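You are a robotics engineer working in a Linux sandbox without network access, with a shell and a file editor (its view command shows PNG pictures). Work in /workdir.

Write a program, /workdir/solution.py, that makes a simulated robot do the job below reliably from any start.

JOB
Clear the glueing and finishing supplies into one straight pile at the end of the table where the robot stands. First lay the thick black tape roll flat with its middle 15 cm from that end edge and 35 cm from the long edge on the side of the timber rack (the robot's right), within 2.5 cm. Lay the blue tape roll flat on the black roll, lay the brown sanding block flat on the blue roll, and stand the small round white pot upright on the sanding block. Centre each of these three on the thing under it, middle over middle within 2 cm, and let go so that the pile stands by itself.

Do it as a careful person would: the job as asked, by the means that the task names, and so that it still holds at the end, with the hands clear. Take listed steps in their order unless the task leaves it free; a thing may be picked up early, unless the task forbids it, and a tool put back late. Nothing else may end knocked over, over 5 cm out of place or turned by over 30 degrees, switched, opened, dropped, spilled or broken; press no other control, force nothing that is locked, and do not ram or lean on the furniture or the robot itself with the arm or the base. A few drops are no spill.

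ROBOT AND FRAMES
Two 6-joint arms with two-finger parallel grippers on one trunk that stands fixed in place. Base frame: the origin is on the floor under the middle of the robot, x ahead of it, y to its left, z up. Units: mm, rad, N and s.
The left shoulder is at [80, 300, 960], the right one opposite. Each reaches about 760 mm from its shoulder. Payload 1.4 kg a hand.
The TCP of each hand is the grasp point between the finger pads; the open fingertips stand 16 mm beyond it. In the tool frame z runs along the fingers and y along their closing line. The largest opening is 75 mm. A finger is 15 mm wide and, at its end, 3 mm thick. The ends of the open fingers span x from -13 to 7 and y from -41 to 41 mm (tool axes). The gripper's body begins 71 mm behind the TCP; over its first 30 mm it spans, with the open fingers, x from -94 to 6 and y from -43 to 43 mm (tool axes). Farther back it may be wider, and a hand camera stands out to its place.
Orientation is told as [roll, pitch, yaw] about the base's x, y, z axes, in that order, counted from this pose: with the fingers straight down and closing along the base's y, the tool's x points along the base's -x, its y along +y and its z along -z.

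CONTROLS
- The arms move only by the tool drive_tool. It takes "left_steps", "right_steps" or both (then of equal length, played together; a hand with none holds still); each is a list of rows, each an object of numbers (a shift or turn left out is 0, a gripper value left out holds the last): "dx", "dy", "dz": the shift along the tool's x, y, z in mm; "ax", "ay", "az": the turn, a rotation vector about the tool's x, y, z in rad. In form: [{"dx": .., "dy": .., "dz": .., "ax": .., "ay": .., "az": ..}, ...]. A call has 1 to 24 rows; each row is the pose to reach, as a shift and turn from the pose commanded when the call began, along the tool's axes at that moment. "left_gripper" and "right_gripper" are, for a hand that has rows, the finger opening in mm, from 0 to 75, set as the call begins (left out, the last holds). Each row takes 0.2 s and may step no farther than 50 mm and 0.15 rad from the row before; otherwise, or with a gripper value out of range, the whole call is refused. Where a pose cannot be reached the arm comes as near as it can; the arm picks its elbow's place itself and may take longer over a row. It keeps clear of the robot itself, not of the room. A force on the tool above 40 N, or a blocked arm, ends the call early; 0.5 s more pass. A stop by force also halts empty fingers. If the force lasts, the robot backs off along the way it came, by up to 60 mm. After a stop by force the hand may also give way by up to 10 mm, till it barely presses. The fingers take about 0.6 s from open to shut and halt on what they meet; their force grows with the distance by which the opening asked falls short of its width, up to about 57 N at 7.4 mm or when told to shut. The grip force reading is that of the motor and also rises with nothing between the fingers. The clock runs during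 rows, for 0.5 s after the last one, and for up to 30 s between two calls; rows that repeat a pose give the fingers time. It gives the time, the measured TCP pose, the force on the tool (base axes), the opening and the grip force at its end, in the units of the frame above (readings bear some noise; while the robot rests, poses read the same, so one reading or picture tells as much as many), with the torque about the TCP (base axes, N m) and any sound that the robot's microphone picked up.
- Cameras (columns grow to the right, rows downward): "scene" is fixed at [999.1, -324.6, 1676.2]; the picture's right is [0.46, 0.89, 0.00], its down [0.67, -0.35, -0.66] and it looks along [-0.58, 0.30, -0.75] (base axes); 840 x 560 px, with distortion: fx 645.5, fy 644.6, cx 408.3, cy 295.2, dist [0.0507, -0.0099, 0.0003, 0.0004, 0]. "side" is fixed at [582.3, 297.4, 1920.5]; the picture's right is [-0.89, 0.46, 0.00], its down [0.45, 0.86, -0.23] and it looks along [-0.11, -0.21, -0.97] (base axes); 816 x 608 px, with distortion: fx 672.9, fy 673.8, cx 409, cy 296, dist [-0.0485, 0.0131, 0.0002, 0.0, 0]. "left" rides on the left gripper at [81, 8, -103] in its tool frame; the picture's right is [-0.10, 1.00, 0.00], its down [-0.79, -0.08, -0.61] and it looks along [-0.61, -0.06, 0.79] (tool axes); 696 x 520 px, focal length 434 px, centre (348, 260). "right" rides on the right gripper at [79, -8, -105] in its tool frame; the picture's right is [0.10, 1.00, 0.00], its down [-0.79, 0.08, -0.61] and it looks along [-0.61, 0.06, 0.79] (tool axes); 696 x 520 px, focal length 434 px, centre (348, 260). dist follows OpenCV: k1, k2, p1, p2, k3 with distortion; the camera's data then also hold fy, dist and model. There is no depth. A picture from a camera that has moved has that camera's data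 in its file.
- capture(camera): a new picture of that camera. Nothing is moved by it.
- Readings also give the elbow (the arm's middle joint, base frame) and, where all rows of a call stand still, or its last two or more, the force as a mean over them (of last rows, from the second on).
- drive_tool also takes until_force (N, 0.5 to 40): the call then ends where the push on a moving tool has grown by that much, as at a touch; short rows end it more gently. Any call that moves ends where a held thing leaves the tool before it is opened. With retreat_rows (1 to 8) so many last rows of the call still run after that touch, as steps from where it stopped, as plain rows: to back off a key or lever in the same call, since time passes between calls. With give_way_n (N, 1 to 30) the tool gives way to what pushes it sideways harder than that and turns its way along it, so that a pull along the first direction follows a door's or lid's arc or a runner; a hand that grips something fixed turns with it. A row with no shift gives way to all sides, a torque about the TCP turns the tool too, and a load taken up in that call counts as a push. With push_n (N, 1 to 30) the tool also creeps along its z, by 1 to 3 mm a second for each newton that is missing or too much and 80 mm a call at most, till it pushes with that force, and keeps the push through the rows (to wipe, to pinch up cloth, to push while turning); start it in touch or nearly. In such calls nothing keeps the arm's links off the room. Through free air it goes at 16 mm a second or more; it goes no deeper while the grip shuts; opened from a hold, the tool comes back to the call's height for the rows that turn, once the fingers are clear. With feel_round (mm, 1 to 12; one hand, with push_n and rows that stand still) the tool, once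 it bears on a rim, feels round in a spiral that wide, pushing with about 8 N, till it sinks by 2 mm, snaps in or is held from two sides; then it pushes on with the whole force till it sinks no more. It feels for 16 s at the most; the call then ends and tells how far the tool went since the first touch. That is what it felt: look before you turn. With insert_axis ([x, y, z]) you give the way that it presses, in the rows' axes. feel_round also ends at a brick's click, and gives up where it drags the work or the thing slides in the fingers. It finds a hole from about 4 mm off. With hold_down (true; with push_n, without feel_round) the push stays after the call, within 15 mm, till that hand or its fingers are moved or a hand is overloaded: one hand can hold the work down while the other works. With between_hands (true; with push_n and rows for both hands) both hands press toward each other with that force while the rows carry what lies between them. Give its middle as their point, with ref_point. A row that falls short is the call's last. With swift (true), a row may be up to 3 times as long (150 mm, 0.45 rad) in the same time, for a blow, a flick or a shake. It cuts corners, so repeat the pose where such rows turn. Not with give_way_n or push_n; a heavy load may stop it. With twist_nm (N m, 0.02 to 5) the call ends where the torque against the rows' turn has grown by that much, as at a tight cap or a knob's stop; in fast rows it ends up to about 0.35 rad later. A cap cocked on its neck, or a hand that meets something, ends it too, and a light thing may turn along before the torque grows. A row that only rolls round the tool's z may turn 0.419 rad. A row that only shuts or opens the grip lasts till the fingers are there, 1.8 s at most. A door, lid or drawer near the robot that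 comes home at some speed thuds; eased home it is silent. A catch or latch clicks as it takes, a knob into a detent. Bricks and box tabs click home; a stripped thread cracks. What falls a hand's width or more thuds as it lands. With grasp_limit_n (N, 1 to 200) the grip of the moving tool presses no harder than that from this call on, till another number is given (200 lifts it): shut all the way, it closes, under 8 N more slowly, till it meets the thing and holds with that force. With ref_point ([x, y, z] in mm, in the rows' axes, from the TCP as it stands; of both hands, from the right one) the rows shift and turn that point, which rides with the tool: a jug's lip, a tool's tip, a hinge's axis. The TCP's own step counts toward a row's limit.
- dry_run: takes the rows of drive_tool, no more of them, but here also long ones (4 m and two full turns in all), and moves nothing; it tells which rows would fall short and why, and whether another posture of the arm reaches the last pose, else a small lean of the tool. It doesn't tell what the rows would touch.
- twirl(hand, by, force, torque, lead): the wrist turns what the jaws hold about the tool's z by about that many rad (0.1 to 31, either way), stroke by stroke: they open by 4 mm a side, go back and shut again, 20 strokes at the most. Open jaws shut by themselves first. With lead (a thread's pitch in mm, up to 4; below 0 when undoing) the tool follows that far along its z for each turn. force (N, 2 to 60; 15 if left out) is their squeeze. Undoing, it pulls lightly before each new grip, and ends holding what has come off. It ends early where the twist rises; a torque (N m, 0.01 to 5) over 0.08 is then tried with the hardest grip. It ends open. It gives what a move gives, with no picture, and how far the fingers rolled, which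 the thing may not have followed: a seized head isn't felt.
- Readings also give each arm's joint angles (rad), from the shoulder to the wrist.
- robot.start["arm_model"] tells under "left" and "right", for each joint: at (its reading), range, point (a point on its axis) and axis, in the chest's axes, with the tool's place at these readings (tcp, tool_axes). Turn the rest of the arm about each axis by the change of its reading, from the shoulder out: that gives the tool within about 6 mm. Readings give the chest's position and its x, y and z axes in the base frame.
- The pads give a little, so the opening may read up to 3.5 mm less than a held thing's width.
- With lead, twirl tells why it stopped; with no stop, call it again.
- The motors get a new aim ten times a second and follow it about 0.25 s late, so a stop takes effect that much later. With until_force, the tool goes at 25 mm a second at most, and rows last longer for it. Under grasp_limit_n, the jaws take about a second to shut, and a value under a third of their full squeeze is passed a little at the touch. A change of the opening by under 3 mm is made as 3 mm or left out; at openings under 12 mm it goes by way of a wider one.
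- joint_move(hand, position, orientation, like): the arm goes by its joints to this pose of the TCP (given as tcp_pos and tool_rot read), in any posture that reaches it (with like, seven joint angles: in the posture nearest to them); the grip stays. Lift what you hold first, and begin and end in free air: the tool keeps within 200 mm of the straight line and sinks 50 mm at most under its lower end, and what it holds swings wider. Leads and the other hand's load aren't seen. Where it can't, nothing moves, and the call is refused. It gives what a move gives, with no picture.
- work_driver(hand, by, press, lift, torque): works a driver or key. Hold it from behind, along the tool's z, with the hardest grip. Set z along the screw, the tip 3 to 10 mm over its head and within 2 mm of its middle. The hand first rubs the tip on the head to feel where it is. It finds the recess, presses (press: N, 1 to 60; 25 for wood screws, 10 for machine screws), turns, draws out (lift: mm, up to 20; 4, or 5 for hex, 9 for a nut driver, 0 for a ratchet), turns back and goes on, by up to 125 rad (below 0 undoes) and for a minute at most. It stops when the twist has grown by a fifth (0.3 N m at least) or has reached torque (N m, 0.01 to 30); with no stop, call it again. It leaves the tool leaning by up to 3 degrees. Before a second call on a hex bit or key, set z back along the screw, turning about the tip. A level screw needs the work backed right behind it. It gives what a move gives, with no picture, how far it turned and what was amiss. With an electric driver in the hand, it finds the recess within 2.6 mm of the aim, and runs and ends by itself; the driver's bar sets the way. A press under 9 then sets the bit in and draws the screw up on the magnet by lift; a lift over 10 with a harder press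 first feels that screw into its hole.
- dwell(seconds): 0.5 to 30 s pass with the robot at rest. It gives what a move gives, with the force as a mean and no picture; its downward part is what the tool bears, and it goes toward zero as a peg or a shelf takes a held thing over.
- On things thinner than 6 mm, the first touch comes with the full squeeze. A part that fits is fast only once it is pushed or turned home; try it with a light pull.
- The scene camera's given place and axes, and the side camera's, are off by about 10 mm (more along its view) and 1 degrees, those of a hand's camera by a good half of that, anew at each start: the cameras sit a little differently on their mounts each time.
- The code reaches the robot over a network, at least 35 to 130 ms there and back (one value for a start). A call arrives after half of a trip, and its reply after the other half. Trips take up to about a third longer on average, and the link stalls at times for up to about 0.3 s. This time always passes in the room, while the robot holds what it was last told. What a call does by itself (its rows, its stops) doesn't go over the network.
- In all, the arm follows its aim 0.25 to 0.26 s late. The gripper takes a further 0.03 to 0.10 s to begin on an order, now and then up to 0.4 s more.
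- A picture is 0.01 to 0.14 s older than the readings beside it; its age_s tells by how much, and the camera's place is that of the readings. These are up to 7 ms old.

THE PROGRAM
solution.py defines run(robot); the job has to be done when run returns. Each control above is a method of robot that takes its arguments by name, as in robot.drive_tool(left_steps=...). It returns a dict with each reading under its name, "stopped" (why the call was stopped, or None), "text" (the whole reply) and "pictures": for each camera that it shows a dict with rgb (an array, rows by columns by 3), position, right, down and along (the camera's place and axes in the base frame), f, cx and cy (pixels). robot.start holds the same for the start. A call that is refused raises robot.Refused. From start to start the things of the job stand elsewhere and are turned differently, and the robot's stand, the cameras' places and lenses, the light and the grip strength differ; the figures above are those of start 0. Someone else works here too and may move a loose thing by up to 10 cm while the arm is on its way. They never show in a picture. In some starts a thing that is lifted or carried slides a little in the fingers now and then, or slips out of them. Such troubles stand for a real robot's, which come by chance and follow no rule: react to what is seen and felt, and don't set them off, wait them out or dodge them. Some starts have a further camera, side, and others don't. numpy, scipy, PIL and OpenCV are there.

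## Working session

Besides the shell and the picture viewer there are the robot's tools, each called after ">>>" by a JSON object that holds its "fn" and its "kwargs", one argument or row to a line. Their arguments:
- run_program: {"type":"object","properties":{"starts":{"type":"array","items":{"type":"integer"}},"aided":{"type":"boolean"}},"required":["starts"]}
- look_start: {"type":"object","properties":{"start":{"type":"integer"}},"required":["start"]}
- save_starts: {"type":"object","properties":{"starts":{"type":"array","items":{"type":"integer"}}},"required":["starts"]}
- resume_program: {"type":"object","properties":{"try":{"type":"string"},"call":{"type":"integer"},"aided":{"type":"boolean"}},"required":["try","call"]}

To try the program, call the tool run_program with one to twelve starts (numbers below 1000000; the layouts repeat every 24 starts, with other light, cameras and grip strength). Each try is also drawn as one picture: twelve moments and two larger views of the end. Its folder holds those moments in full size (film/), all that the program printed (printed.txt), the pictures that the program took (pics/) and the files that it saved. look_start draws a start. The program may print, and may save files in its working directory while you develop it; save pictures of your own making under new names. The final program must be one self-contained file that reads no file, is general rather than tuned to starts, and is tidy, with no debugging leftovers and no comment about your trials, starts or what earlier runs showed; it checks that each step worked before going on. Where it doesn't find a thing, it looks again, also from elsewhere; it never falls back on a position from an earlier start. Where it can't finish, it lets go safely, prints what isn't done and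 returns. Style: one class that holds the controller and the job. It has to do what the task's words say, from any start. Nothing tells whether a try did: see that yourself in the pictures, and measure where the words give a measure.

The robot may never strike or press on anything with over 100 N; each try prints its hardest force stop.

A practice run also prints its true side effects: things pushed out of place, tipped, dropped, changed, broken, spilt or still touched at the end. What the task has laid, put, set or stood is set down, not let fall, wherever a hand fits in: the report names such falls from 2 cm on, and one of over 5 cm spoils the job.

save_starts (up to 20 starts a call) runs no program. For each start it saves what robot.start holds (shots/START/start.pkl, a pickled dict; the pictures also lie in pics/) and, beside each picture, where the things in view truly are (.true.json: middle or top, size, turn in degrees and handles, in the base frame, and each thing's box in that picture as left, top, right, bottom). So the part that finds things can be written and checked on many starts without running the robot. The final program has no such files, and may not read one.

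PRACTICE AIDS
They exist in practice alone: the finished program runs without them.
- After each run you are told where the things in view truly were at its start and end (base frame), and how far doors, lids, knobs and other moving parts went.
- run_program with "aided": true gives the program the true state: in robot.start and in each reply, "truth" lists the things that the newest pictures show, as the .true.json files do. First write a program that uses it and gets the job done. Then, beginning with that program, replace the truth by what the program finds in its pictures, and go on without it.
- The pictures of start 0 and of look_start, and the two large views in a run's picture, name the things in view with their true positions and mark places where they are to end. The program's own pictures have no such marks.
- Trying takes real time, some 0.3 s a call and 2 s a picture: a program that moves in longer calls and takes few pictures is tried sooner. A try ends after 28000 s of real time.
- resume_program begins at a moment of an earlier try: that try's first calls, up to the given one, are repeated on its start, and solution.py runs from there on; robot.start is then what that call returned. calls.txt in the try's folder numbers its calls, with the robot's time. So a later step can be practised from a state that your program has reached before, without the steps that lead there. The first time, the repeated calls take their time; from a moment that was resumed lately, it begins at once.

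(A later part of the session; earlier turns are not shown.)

```bash
cd /workdir/dev && sed -n 331,640p p4_job.py
```

```text
        """Where a thing belongs, as things stand."""
        if name == BLACK:
            return body(name, self.table.position + self.table.axes @ (FROM_END_EDGE, FROM_LONG_EDGE, 0))
        return body(name, top_of(self.things[ORDER[ORDER.index(name) - 1]]))

    def undone(self, tolerance=IN_PLACE):
        """The things from the first one on that is not in its place."""
        for count, name in enumerate(ORDER):
            if not self.table or name not in self.things or name in self.loads():
                return ORDER[count:]
            off = self.things[name].position - self.place_of(name).position
            if length(off[:2]) > tolerance or abs(off[2]) > 5 or tilt_of(self.things[name]) > 5 * DEG:
                return ORDER[count:]
        return ()

    def cheapest(self, hand, thing, holds, headings, cost, keep):
        """The move with the cheapest hold and heading, shunning grips that were tried and left the thing there.

        With `keep`, those near the hand's pose are preferred.
        """
        poses, now = tool_poses(holds, thing, headings), self.pose(hand)
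        change = length(poses.position - now.position + 40 * UP) / 120 + angle_between(poses.axes, now.axes) / 0.7
        cost = cost + holds.cost[:, None]
        for pose in hand.tried:
            cost += np.exp(-(length(poses.position - pose.position) / 50) ** 2
                           - (angle_between(poses.axes, pose.axes) / 0.5) ** 2)
        hold, heading = np.unravel_index((cost + bool(keep) * change).argmin(), cost.shape)
        return Record(name=thing.name, hand=hand, cost=cost[hold, heading], heading=headings[heading],
                      hold=chosen(holds, [hold]), grip=holds.grip, pose=chosen(poses, (hold, heading)))

    def plan_carry(self, thing, target, obstacles, keep=None):
        """The cheapest way to lift a thing to a target, with either hand or with the hand `keep`."""
        holds, moves = holds_for(thing.name), []
        headings = wrap(heading_of(thing.axes) + np.array([0, np.pi])) if thing.name == BLOCK else HEADINGS
        for hand in [keep] if keep else self.hands.values():
            cost = effort(hand, tool_poses(holds, thing, headings), holds.grip, thing, obstacles)
            cost += effort(hand, tool_poses(holds, target, HEADINGS), holds.grip, target, obstacles).min(1)[:, None]
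            moves.append(self.cheapest(hand, thing, holds, headings, cost, keep))
        return Record(**vars(min(moves, key=lambda move: move.cost)), target=target)

    def plan_drag(self, thing, target, obstacles, keep=None):
        """The cheapest way to draw a thing nearer, counting the carry to its target that is to follow."""
        hooks, best = hooks_for(thing.name), Record(cost=np.inf)
        poses = tool_poses(hooks, thing, HEADINGS)
        around = [other for other in obstacles if other.name != thing.name]
        solid = thing.position + filled(vertices(thing.name, 16)) @ thing.axes.T
        for hand in [keep] if keep else self.hands.values():
            cost = 2 + effort(hand, poses, HOOK, thing, obstacles)
            for pull in (20, 40, 60, 80):
                ways = -pull * level(HEADINGS)
                room = np.min([distance_to(other, solid + ways[:, None]).min(1) for other in around], 0)
                cost = cost + np.exp((6 - np.minimum(room, inland(self.table, thing.position + ways) - 55)) / 4)
                cost = cost + strain(hand, pose_of(poses.position + ways, poses.axes), hand_points(0), around) / 4
                move = self.cheapest(hand, thing, hooks, HEADINGS, cost, keep)
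                move.pull = -pull * level(move.heading)
                if move.cost < min(best.cost, TOO_HARD):
                    after = body(thing.name, thing.position + move.pull, heading_of(thing.axes))
                    move.cost += min(self.plan_carry(after, target, lasting(obstacles, thing)).cost, 6 - pull / 40)
                    best = min(best, move, key=lambda option: option.cost)
        return Record(**vars(best), target=target)

    def plan(self, thing, target, obstacles):
        """The first move in bringing a thing to a target: a carry, or a drag where it cannot be gripped well."""
        move = self.plan_carry(thing, target, obstacles)
        if (thing.name != POT and move.cost > 2 * EASY
                and self.plan_carry(thing, target, lasting(obstacles, thing)).cost > 2 * EASY):
            move = min(move, self.plan_drag(thing, target, obstacles), key=lambda option: option.cost)
        return move

    def free_spots(self, name):
        """Places on the table where a thing is clear of the edges, of the others and of the pile's place."""
        spots = grid((160, 350, 0), (90, 400), 45)
        spots = self.table.position + spots[spots[:, :2].min(1) >= 70] @ self.table.axes.T
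        taken = self.obstacles(name) + [self.place_of(BLACK)]
        room = np.min([distance_to(other, spots + 12 * UP) for other in taken], 0)
        return [body(name, spot) for spot in spots[room > SHAPES[name].radius + 22]]

    def shift_aside(self, name, then, bound=np.inf):
        """The best move of a thing to a free spot, counting the move of `then` to its place that is to follow."""
        best, thing = Record(cost=bound, hand=None), self.things[name]
        for spot in self.free_spots(name):
            move = self.plan_carry(thing, spot, self.obstacles())
            move.cost += 1 + length(spot.position - thing.position) / 400
            if then and move.cost < best.cost:
                spot.axes = turn(bearing_of(spot.position - move.hand.arm.base) * UP)
                move.cost += self.plan(spot if then == name else self.things[then], self.place_of(then),
                                       self.obstacles(name) + [spot]).cost
            if move.cost < best.cost:
                best = move
        return best

    def next_move(self, name):
        """The move that brings a thing to its place, or one that prepares for it."""
        thing, target = self.things[name], self.place_of(name)
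        later = [self.things[other] for other in ORDER[ORDER.index(name) + 1:]]
        in_the_way = [other for other in later if rests_on(other, thing)
                      or gap_between(other, target) < 8 and top_of(other)[2] > target.position[2] + 2]
        if in_the_way:
            in_the_way += [other for other in later if any(rests_on(other, below) for below in in_the_way)]
            return self.shift_aside(max(in_the_way, key=lambda other: other.position[2]).name, None)
        best = self.plan(thing, target, self.obstacles())
        for other in [thing] + later:
            if best.cost > EASY and (other is thing or
                                     self.plan(thing, target, self.obstacles(other.name)).cost + 1.5 < best.cost):
                move = self.shift_aside(other.name, name, best.cost)
                best = move if move.hand else best
        return best

    # ------------------------------------------------------------ handling

    def grip_pose(self, move, height=0.0):
        """The tool's pose for a move's hold on the thing as last seen, or a height above it on the way in.

        The block leaves the fingers little play, so they come straight down on it, which they do more exactly.
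        """
        thing, is_block = self.things[move.name], move.grip is SHAPES[BLOCK]
        heading = move.heading + is_block * wrap(heading_of(thing.axes) - move.heading, np.pi)
        pose = chosen(tool_poses(move.hold, thing, np.array([heading])), (0, 0))
        return raised(pose, height, 0 if is_block else SLANT)

    def hover(self, move):
        """Brings the hand over a thing and plans anew by what it sees there; returns the move or None."""
        hand, name, height = move.hand, move.name, move.grip.depth + HOVER
        planner = self.plan_drag if move.grip is HOOK else self.plan_carry
        for _ in range(4):
            expected, cost = self.things[name].position.copy(), move.cost
            if not (self.travel(hand, self.grip_pose(move, height), move.grip.opening) and self.sees(hand, name)):
                break
            hand.at_work = hand.lean, hand.shift
            move = planner(self.things[name], move.target, self.obstacles(), hand)
            if move.cost > TOO_HARD or move.cost > cost + EASY and length(self.things[name].position - expected) > 15:
                break
            if self.is_at(hand, self.grip_pose(move, height), 35):
                return move
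        return None

    def reach_in(self, move):
        """Lowers the fingers to their hold in two steps, each checked by sight; tells if they are there."""
        hand, name, grip = move.hand, move.name, move.grip
        for height, tolerance, touch in ((grip.depth + 10, 14, {}), (0, 6, {"until_force": 18})):
            for attempt in range(4):
                aim = self.grip_pose(move, height)
                self.follow(hand, aim, 40, gap=grip.opening, **touch)
                if not self.sees(hand, name) or length(self.grip_pose(move, height).position - aim.position) > 15:
                    return False
                off = self.grip_pose(move, height).position - self.pose(hand).position
                if abs(off @ aim.axes[:, 1]) < grip.play + attempt / 2 and length(off) < tolerance + 2 * attempt:
                    break
            else:
                return False
        return True

    def drag(self, move):
        """Draws the hooked thing along the table."""
        aim, thing = self.grip_pose(move), self.things[move.name]
        self.follow(move.hand, pose_of(aim.position + move.pull - 3 * UP, aim.axes), 25, until_force=20)
        thing.position = thing.position + (self.pose(move.hand).position - aim.position) * [1, 1, 0]

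    def pick(self, move):
        """Shuts the fingers on the thing between them and lifts it a little; tells if it is in the hand."""
        hand = move.hand
        self.set_fingers(hand, 0)
        hand.load = seen_from(self.pose(hand), self.things[move.name])
        if self.still_holds(hand):
            self.rise(hand, HOVER)
        return bool(hand.load)

    def put_pose(self, hand, target):
        """The cheapest tool pose that holds the load about level on a target, and its cost."""
        load, now = hand.load, self.pose(hand)
        tilts = np.array([0, -2, 2, -4, 4, -8, 8, -13, 13]) * DEG
        axes = turn(-tilts[:, None] * [0, 1, 0]) @ turn(-heading_of(load.axes.T) * UP) @ load.axes.T
        lifts = SHAPES[load.name].radius * abs(np.sin(tilts))[:, None] * UP
        poses = tool_poses(pose_of(lifts - axes @ load.position, axes), target, HEADINGS)
        cost = effort(hand, poses, SHAPES[load.name], target, self.obstacles()) + (tilts[:, None] / (4 * DEG)) ** 2
        change = angle_between(poses.axes, now.axes) / (15 * DEG) * (length(poses.position - now.position).min() < 60)
        best = np.unravel_index((cost + change).argmin(), cost.shape)
        return chosen(poses, best), cost[best]

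    def put(self, hand, target, below=()):
        """Carries the load to a target, or onto the things `below`, and sets it down; tells if it stands there."""
        name, pushes = hand.load.name, 0
        for attempt in range(24):
            if not self.still_holds(hand) or not self.sees(hand, name, *below):
                break
            if below:
                if self.undone(1.4 * IN_PLACE)[0] != name:
                    break
                target = self.place_of(name)
            aim, cost = self.put_pose(hand, target)
            off = length((self.things[name].position - target.position)[:2])
            off = max(off, (tilt_of(self.things[name]) - tilt_of(carried_by(aim, hand.load))) / DEG)
            room, allowed = lowest(self.things[name]) - target.position[2], min(3 + attempt / 3, 7)
            if off < allowed + 3.5 and room < 0.5 + 2.5 * pushes:
                return True
            if cost > TOO_HARD:
                break
            if off < allowed + 2 * bool(pushes) and room < 15:
                self.follow(hand, pose_of(aim.position - 4 * UP, aim.axes), 20, until_force=12)
                pushes += 1
                continue
            pushes = 0
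            if room < 4 and off < 30:
                self.rise(hand, 10)
            elif self.is_at(hand, raised(aim, HOVER), 35):
                self.follow(hand, pose_of(aim.position + 8 * UP, aim.axes), 35)
            else:
                self.head_for(hand, raised(aim, HOVER))
        return False

    def put_aside(self, hand):
        """Sets the load down on the nearest free spot that suits."""
        here = self.things[hand.load.name].position
        spots = self.free_spots(hand.load.name)
        spots.sort(key=lambda spot: self.put_pose(hand, spot)[1] + length(spot.position - here) / 150)
        for spot in spots[:2]:
            if not hand.load or self.put(hand, spot):
                return
        if hand.load:
            now = self.pose(hand)
            self.follow(hand, pose_of(now.position - (now.position[2] - TABLE_TOP) * UP, now.axes), 35, until_force=12)

    def let_go(self, hand, grip):
        """Frees the fingers and draws them out of the thing."""
        self.set_fingers(hand, grip.opening)
        if hand.load:
            thing, hand.load = self.things[hand.load.name], None
            self.settle(thing)
        self.rise(hand, grip.depth + HOVER)

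    def carry_out(self, planned):
        """Tries one move, and leaves the hand empty and clear. The next survey tells what came of it."""
        hand, name = planned.hand, planned.name
        to_place = name in self.undone()[:1] and length(planned.target.position - self.place_of(name).position) < 1
        below = ORDER[:ORDER.index(name)] if to_place else ()
        move = self.hover(planned)
        hand.tried.append((move or planned).pose)
        if not move:
            return
        if self.reach_in(move):
            if move.grip is HOOK:
                self.drag(move)
            elif self.pick(move) and not self.put(hand, move.target, below) and hand.load:
                self.put_aside(hand)
        self.let_go(hand, move.grip)

    # ------------------------------------------------------------ the whole

    def prepare(self):
        """Lifts the hands over the table and finds where their cameras sit."""
        for hand in self.hands.values():
            given = self.calibrate(hand, self.robot.start["pictures"][hand.name])
            now, rest = self.pose(hand), self.rest_pose(hand)
            above = [min(now.position[0], rest.position[0]), now.position[1], TABLE_TOP + 110]
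            self.follow(hand, pose_of([above, rest.position], [now.axes, rest.axes]), 130, gap=75)
            if not hand.mount:
                self.calibrate(hand, self.robot.capture(camera=hand.name)["pictures"][hand.name])
            hand.mount = hand.mount or given

    def build(self):
        self.prepare()
        for _ in range(MOST_MOVES):
            self.survey()
            if not self.undone():
                return
            move = self.next_move(self.undone()[0])
            if move.cost > TOO_HARD:
                raise RuntimeError(f"no safe way to move the {self.undone()[0]}")
            self.carry_out(move)
        self.survey()

    def give_up(self):
        """Sets down whatever is held and draws the hands back."""
        for name, hand in self.loads().items():
            self.put_aside(hand)
            self.let_go(hand, SHAPES[name])
        self.draw_back()

    def work(self):
        for stage in (self.build, self.give_up):
            try:
                stage()
                break
            except Exception as trouble:
                print(f"Cannot go on: {trouble}.")
        left = self.undone()
        print("Not done: placing the " + ", the ".join(left) + "." if left else "The pile stands.")


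def run(robot):
    PileJob(robot).work()
```

```bash
cd /workdir/dev && cat rp.py sh.py seed.py drop.py ed.py suffix.py seq.py; ls /workdir /workdir/tries 2>/dev/null | head -60
```

```text
from lib import *
import copy
np.set_printoptions(precision=1,suppress=True,linewidth=200)
SHORT={BLACK:'black',BLUE:'blue',BLOCK:'block',POT:'pot'}
class Fake:
    def __init__(s,run,shots): s.run=run; s.shots={}; [s.shots.setdefault(c,(n,p)) for n,c,p in shots]
    def capture(s,camera):
        n,p=s.shots[camera]; f=files(s.run)[n]; assert camera in f[-12:]
        return {'pictures':{camera:dict(p,rgb=cv2.imread(f)[:,:,::-1])}}
import functools
@functools.lru_cache(None)
def files(run):
    calls=[int(l.split()[0]) for l in open(run+'/calls.txt') if 'capture' in l]
    fs=sorted((f for f in glob.glob(run+'/pics/*.png') if int(os.path.basename(f).split('_')[0])>0),key=lambda f:int(os.path.basename(f).split('_')[0]))
    return dict(zip(calls,fs))
def rundir(r):
    r,_,s=str(r).partition(':'); return glob.glob(f'/workdir/runs/{int(r):03d}_start'+(s or '*'))[0]
def dumps(r): return pickle.load(open(rundir(r)+'/dump.pkl','rb'))['dumps']
def job_at(r,D,noside=False):
    j=PileJob.__new__(PileJob); vars(j).update(copy.deepcopy(D['state'])); j.robot=Fake(rundir(r),D['shots'])
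    for h in j.hands.values(): vars(h).setdefault('at_rest',None); vars(h).setdefault('at_work',None); vars(h).setdefault('travelled',300)
    if noside: j.fixed.pop('side',None)
    return j,[c for c in D['cameras'] if not(noside and c=='side')]
def report(j,views,D):
    out=' '.join('%s lean%s shift%s'%(v.camera[0],turn_vector(v.hand.lean)/DEG,v.hand.shift) for v in views if v.hand)
    for n in D['names']:
        if n not in j.things: out+='\n    %s LOST'%SHORT[n]; continue
        th=j.things[n]; tr=D['truth'].get(NAMES[n])
        out+='\n    %s %s tilt %s'%(SHORT[n],middle(th),th.axes[:2,2]/DEG)
        if tr: out+=' ERR%s true tilt %s'%(middle(th)-tr['centre'],tr['tilt'])
        out+=' '+' '.join('%s %.2f/%.2f'%(v.camera[:2],m.support,m.seen) for v in views for m in [match(v,th,3,j.obstacles())])
    return out
def picture(j,views,names,size=(620,464)):
    ims=[]
    for v in views:
        ms=[match(v,j.things[n],4,j.obstacles()) for n in names if n in j.things]
        if j.table: ms.append(match(v,j.table,4,j.obstacles()))
        if v.hand: im=cv2.resize(draw(v,ms,1),size,interpolation=cv2.INTER_AREA)[::-1,::-1]
        elif len(views)>3 or not ms or ms[0].thing.name==TABLE: im=cv2.resize(draw(v,ms,1),size,interpolation=cv2.INTER_AREA)
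        else:
            p=project(v,middle(ms[0].thing))[0]*3; im=cv2.getRectSubPix(draw(v,ms,3),size,tuple(p.astype(float)))
        ims.append(im)
    return ims
if __name__=='__main__':
    r=sys.argv[1]; DD=dumps(r); rows=[]; noside='-n' in sys.argv
    for k in [a for a in sys.argv[2:] if a!='-n']:
        D=DD[int(k)]; j,cams=job_at(r,D,noside); views=j.observe(cams,D['names'])
        print('obs',k,report(j,views,D)); rows+=picture(j,views,D['names'])
    cols=3 if len(rows)%3==0 else 2
    while len(rows)%cols: rows.append(0*rows[0])
    cv2.imwrite('/tmp/a.png',np.vstack([np.hstack(rows[i:i+cols]) for i in range(0,len(rows),cols)]))
# sequential replay, hand view only (or /camera): sh.py [-n] run:start/obs[,obs..] ...
from seq import *
from multiprocessing import Pool
def one(a):
    r,k,*c=a.split('/'); j,views,D=replay(r,'-n' in sys.argv,False,int(k)); D['names']=ORDER
    v=[v for v in views if (v.camera==c[0] if c else v.hand)][0]
    ms=[match(v,t,4,j.obstacles()) for t in j.things.values()]
    im=cv2.resize(draw(v,ms,2),(640,478),interpolation=cv2.INTER_AREA); im=(255*(im/255.)**0.75).astype(np.uint8)
    im=(im[::-1,::-1] if v.hand else im).copy(); cv2.putText(im,a+' '+v.camera,(5,20),0,0.7,(0,255,255),2)
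    return im,a+' '+report(j,views,D)
if __name__=='__main__':
    res=Pool().map(one,[a for a in sys.argv[1:] if a[0]!='-'],1); ims=[r[0] for r in res]
    if '-v' in sys.argv: [print(r[1]) for r in res]
    cols=min(3,len(ims))
    while len(ims)%cols: ims.append(0*ims[0])
    cv2.imwrite('/tmp/a.png',np.vstack([np.hstack(ims[i:i+cols]) for i in range(0,len(ims),cols)])); print('ok')
# seed.py RUN:START OBS  -> appends the recorded state before that observation to solution.py (development only)
import sys,pickle,base64,glob
r,s=sys.argv[1].split(':'); D=pickle.load(open(f'/workdir/runs/{int(r):03d}_start{s}/dump.pkl','rb'))['dumps'][int(sys.argv[2])]
st=D['state']; print('resume at call',D['shots'][0][0]-1)
open('/workdir/solution.py','a').write('''

import base64 as _b64
def _prepare(s):
    st = _pickle.loads(_b64.b64decode(%r))
    for k in ('things', 'table', 'drill', 'wood', 'fixed'): setattr(s, k, st[k])
    for n, h in st['hands'].items(): vars(s.hands[n]).update({k: v for k, v in vars(h).items() if k != 'arm'})
_Job.prepare = _prepare
''' % base64.b64encode(pickle.dumps(st)))


_DROPS = {BLUE: (52, 95), BLOCK: (50, 90)}
_old_put = _Job.put
def _put(s, hand, target, below=()):
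    name = hand.load.name; done = vars(s).setdefault('dropped', [])
    if below and name in _DROPS and name not in done:
        done.append(name); rng = np.random.default_rng(int(abs(s.readings['left_tcp_pos'][0]) * 1000))
        way = (s.things[name].position - target.position) * [1, 1, 0]; d = rng.uniform(*_DROPS[name])
        aim = raised(s.put_pose(hand, target)[0], 12, 0); aim.position = aim.position + d * way / length(way)
        for _ in range(3):
            if not s.is_at(hand, aim, 10): s.head_for(hand, aim)
        s.set_fingers(hand, SHAPES[name].opening); s.rise(hand, 12)
        print('DROP %s %.0f' % (_SHORT[name], d))
        del s.things[name]; hand.load = None
        return False
    return _old_put(s, hand, target, below)
_Job.put = _put
def edit(f,*pairs):
    s=open('/workdir/dev/'+f).read()
    for a,b in zip(pairs[::2],pairs[1::2]):
        assert s.count(a)==1,(s.count(a),a); s=s.replace(a,b)
    open('/workdir/dev/'+f,'w').write(s)
def between(f,a,b,new):
    s=open('/workdir/dev/'+f).read(); assert s.count(a)==1,a; i=s.index(a); k=s.index(b,i+1) if b else len(s)
    open('/workdir/dev/'+f,'w').write(s[:i]+new+s[k:])


# ================================================================ development only
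import pickle as _pickle, time as _time, traceback as _traceback, copy as _copy
_NAMES = {BLACK: 'duct tape', BLUE: 'masking tape', BLOCK: 'sanding block', POT: 'glue pot'}
_SHORT = {BLACK: 'black', BLUE: 'blue', BLOCK: 'block', POT: 'pot'}
np.set_printoptions(precision=1, suppress=True, linewidth=200)
import builtins as _b
_LOG = []; _EV = []


def print(*a):
    line = ' '.join(str(x) for x in a); _LOG.append(line)
    if not line.startswith(' '): _EV.append(line)


class _Spy:
    def __init__(s, robot):
        s.r = robot; s.Refused = robot.Refused; s.start = dict(robot.start); s.truth = {}; s.n = 0; s.shots = []; s.log = []
        if 'right' not in s.start['pictures']:
            s.start['pictures'] = {c: robot.capture(camera=c)['pictures'][c] for c in ('scene', 'side', 'right', 'left')}
        if NO_SIDE:
            s.start['pictures'] = {k: v for k, v in s.start['pictures'].items() if k != 'side'}
        s.take(robot.start)
    def take(s, rep):
        for t in rep.get('truth') or []: s.truth[t['name']] = t
        return rep
    def capture(s, camera):
        s.n += 1; rep = s.take(s.r.capture(camera=camera))
        s.shots.append((s.n, camera, {k: v for k, v in rep['pictures'][camera].items() if k != 'rgb'})); return rep
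    def drive_tool(s, **a):
        s.n += 1; rep = s.take(s.r.drive_tool(**a)); h = 'left' if 'left_steps' in a else 'right'
        rows = a[h + '_steps']; s.log.append((s.n, a, {k: v for k, v in rep.items() if k not in ('text', 'truth', 'pictures')}))
        extra = [l for l in rep['text'].split('\n') if not l.startswith(('left', 'right', 'chest', 'clock', 'truth'))]
        print('  #%d %s n=%d d=%.0f %s -> %s F%s gap %.1f %.0fN t=%.0f %s %s' % (s.n, h, len(rows), np.linalg.norm([rows[-1][k] for k in ('dx', 'dy', 'dz')]),
              {k: v for k, v in a.items() if not k.endswith('steps')}, np.array(rep[h + '_tcp_pos']), np.array(rep[h + '_ft_force']), rep[h + '_finger_gap'], rep[h + '_finger_force'], rep['clock'], (rep['stopped'] or '')[:90], ' | '.join(e for e in extra if e != rep['stopped'])[:200]))
        return rep


class _Job(PileJob):
    dumps = []
    def observe(s, cameras):
        names = ORDER
        state = _copy.deepcopy({k: v for k, v in vars(s).items() if k != 'robot'})
        state['readings'] = {k: v for k, v in state['readings'].items() if k not in ('pictures', 'truth', 'text')}
        s.robot.shots = []; t = _time.process_time()
        views = super().observe(cameras)
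        s.dumps.append(dict(state=state, cameras=list(cameras), names=list(names), shots=s.robot.shots, truth=_copy.deepcopy(s.robot.truth)))
        line = ' obs%d #%d' % (len(s.dumps) - 1, s.robot.n)
        for v in views:
            if v.hand: line += ' %s lean%s shift%s' % (v.camera[0], turn_vector(v.hand.lean) / DEG, v.hand.shift)
        print(line, 'cpu %.1f' % (_time.process_time() - t))
        for n in names:
            if n not in s.things: print('     %s LOST' % _SHORT[n], s.robot.truth.get(_NAMES[n], '')); continue
            th = s.things[n]; line = '     %s %s tilt %.1f' % (_SHORT[n], middle(th), np.arccos(min(1, th.axes[2, 2])) / DEG)
            tr = s.robot.truth.get(_NAMES[n])
            if tr: line += ' ERR%s truetilt %s' % (middle(th) - tr['centre'], tr.get('tilt'))
            if n in s.loads():
                l = s.loads()[n].load; line += ' inhand%s' % middle(l)
            print(line, ' '.join('%s %.2f/%.2f' % (v.camera[:2], m.support, m.seen) for v in views for m in [match(v, th, 3, s.obstacles())]))
        return views
    def survey(s):
        first = not s.table; old = s.drill; super().survey(); tr = s.robot.truth
        if old and (length(old.position - s.drill.position) > 8 or angle_between(old.axes, s.drill.axes) > 0.1): print('DRILL MOVED', s.drill.position, round(heading_of(s.drill.axes) / DEG))
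        if not first: return
        print(' table', s.table and (s.table.position, round(heading_of(s.table.axes) / DEG, 1)), 'near table end' in tr and np.array(tr['near table end']['top']) - [140, 450, 0],
              'drill', s.drill and (s.drill.position, round(heading_of(s.drill.axes) / DEG)), tr.get('number 5 battery pack', {}).get('centre'), '')
    def next_move(s, name):
        t = _time.process_time(); m = super().next_move(name)
        if getattr(m, 'hand', None): print('MOVE for', _SHORT[name], ':', _SHORT[m.name] + '-drag' * (m.grip is HOOK), m.hand.name, '->', m.target.position, 'cost %.1f' % m.cost, 'hold', m.hold.position, 'pitch %.0f heading %.0f' % (np.arcsin(m.hold.axes[0, 0, 2]) / DEG, m.heading / DEG), 'cpu %.1f' % (_time.process_time() - t))
        return m
    def draw_back(s, outlook=0.0):
        if outlook: print('OUTLOOK %.0f' % (outlook / DEG))
        super().draw_back(outlook)
    def hover(s, move):
        r = super().hover(move); print('HOVER', r and 'cost %.1f pitch %.0f heading %.0f' % (r.cost, np.arcsin(r.hold.axes[0, 0, 2]) / DEG, r.heading / DEG)); return r
    def reach_in(s, move):
        r = super().reach_in(move); print('REACH', r); return r
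    def pick(s, move):
        r = super().pick(move); print('PICK', r); return r
    def build(s):
        try: super().build()
        except Exception: print(_traceback.format_exc()[-600:]); raise
    def put(s, *a, **k):
        r = super().put(*a, **k); print('PUT', r); return r


def run(robot):
    spy = _Spy(robot); job = _Job(spy); _LOG.clear(); _EV.clear(); _Job.dumps = []
    try:
        job.work()
    except Exception:
        print(_traceback.format_exc())
    finally:
        _pickle.dump(dict(dumps=job.dumps, log=spy.log), open('dump.pkl', 'wb'))
        open('log.txt', 'w').write('\n'.join(_LOG) + '\n')
        short = [' '.join(e.split()[4:6]) + ' c' + e.split('cost ')[1].split()[0] if e.startswith('MOVE') else e for e in _EV if not e.endswith('True') and not e.startswith('HOVER cost')]
        _b.print('; '.join(short))
# sequential replay of recorded runs through the present perception: seq.py [-n] [-v] run[:start] ...
import os
os.environ['OMP_NUM_THREADS']=os.environ['OPENBLAS_NUM_THREADS']='1'
from rp import *
cv2.setNumThreads(1)
def replay(r,noside=False,verbose=False,stop=None):
    P=pickle.load(open(rundir(r)+'/dump.pkl','rb')); DD,log=P['dumps'],P['log']
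    j,_=job_at(r,DD[0],noside); done=DD[0]['shots'][0][0]; out=[]; off=0; cpu=0; bad=0; errs=[]
    for k,D in enumerate(DD):
        first=D['shots'][0][0]
        for n,a,rep in log:
            if done<n<first:
                j.readings.update(rep); h=j.hands['left' if 'left_steps' in a else 'right']; g=a.get(h.name+'_gripper'); w=a[h.name+'_steps'][-1]; h.travelled+=np.linalg.norm([w[c] for c in ('dx','dy','dz')])+200*np.linalg.norm([w[c] for c in ('ax','ay','az')])
                if g==0 and len(a[h.name+'_steps'])==6 and j.things:
                    t=min(j.things.values(),key=lambda t:length(top_of(t)-j.pose(h).position)); 
                    dl=D['state']['hands'][h.name].load
                    if dl and dl.name in j.things: t=j.things[dl.name]
                    h.load=seen_from(j.pose(h),t)
                elif h.load and g: name=h.load.name; h.load=None; name in j.things and j.settle(j.things[name])
                if h.load and j.gap(h)<SHAPES[h.load.name].held[0]: j.things.pop(h.load.name,None); h.load=None
        done=first; j.readings.update(D['state']['readings']); j.robot=Fake(rundir(r),D['shots'])
        cams=[c for c in D['cameras'] if not(noside and c=='side')]
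        if 'left' in cams and 'right' in cams:
            for h in j.hands.values(): h.lean,h.shift=h.at_rest or (h.lean,h.shift)
        t=time.process_time()
        if not j.things and len(cams)>len(j.fixed): j.observe(j.fixed)
        views=j.observe(cams)
        if not j.table and j.things and len(cams)>len(j.fixed): j.find_table(views); j.drill=locate_drill(views)
        cpu+=time.process_time()-t
        if k==0 and D['truth']: off=np.mean([middle(t)-D['truth'][NAMES[n]]['centre'] for n,t in j.things.items()],0)*[1,1,0]
        notes=[]
        for n in ORDER:
            tr=D['truth'].get(NAMES[n])
            if n not in j.things:
                if not tr or tr['centre'][2]>880: notes.append(SHORT[n]+' LOST')
                continue
            th=j.things[n]
            if tr:
                e=middle(th)-tr['centre']-off; errs.append(length(e))
                if length(e)>5.5 or abs(tilt_of(th)/DEG-min(tr['tilt'],180-tr['tilt']))>4.5: notes.append('%s%s err%s tilt %.0f/%d'%(SHORT[n],'*'*(n in j.loads()),e,tilt_of(th)/DEG,tr['tilt']))
            for v in views:
                m=match(v,th,3,j.obstacles())
                if v.hand and m.seen>0.25 and m.support<0.45: notes.append('%s%s %s %.2f/%.2f'%(SHORT[n],'*'*(n in j.loads()),v.camera[:2],m.support,m.seen))
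        bad+=bool(notes)
        if notes or verbose: out.append('  obs%d %s %s'%(k,' '.join('lean%s shift%s'%(turn_vector(v.hand.lean)/DEG,v.hand.shift) for v in views if v.hand) if verbose else '','; '.join(notes)))
        if k==stop: return j,views,D
    return '%s: %d obs, %d bad, cpu %.1f/obs, err %.1f'%(r,len(DD),bad,cpu/len(DD),np.mean(errs or [0])),out
def job(a):
    try: return replay(*a)
    except Exception:
        import traceback; return a[0]+' '+traceback.format_exc(),[]
if __name__=='__main__':
    from multiprocessing import Pool
    rs=[]
    for a in sys.argv[1:]:
        if a[0]!='-': rs+=[a] if ':' in a else [a+':'+p.split('start')[1] for p in sorted(glob.glob(f'/workdir/runs/{int(a):03d}_*'))]
    lim=1000 if '-v' in sys.argv or '-a' in sys.argv else 4
    for head,out in Pool().imap(job,[(r,'-n' in sys.argv,'-v' in sys.argv) for r in rs]):
        if out or '-q' not in sys.argv: print(head); [print(l[:200]) for l in out[:lim]]
/workdir:
dev
kin.py
mont.py
pics
runs
shots
solution.py
start0
summ.py
```

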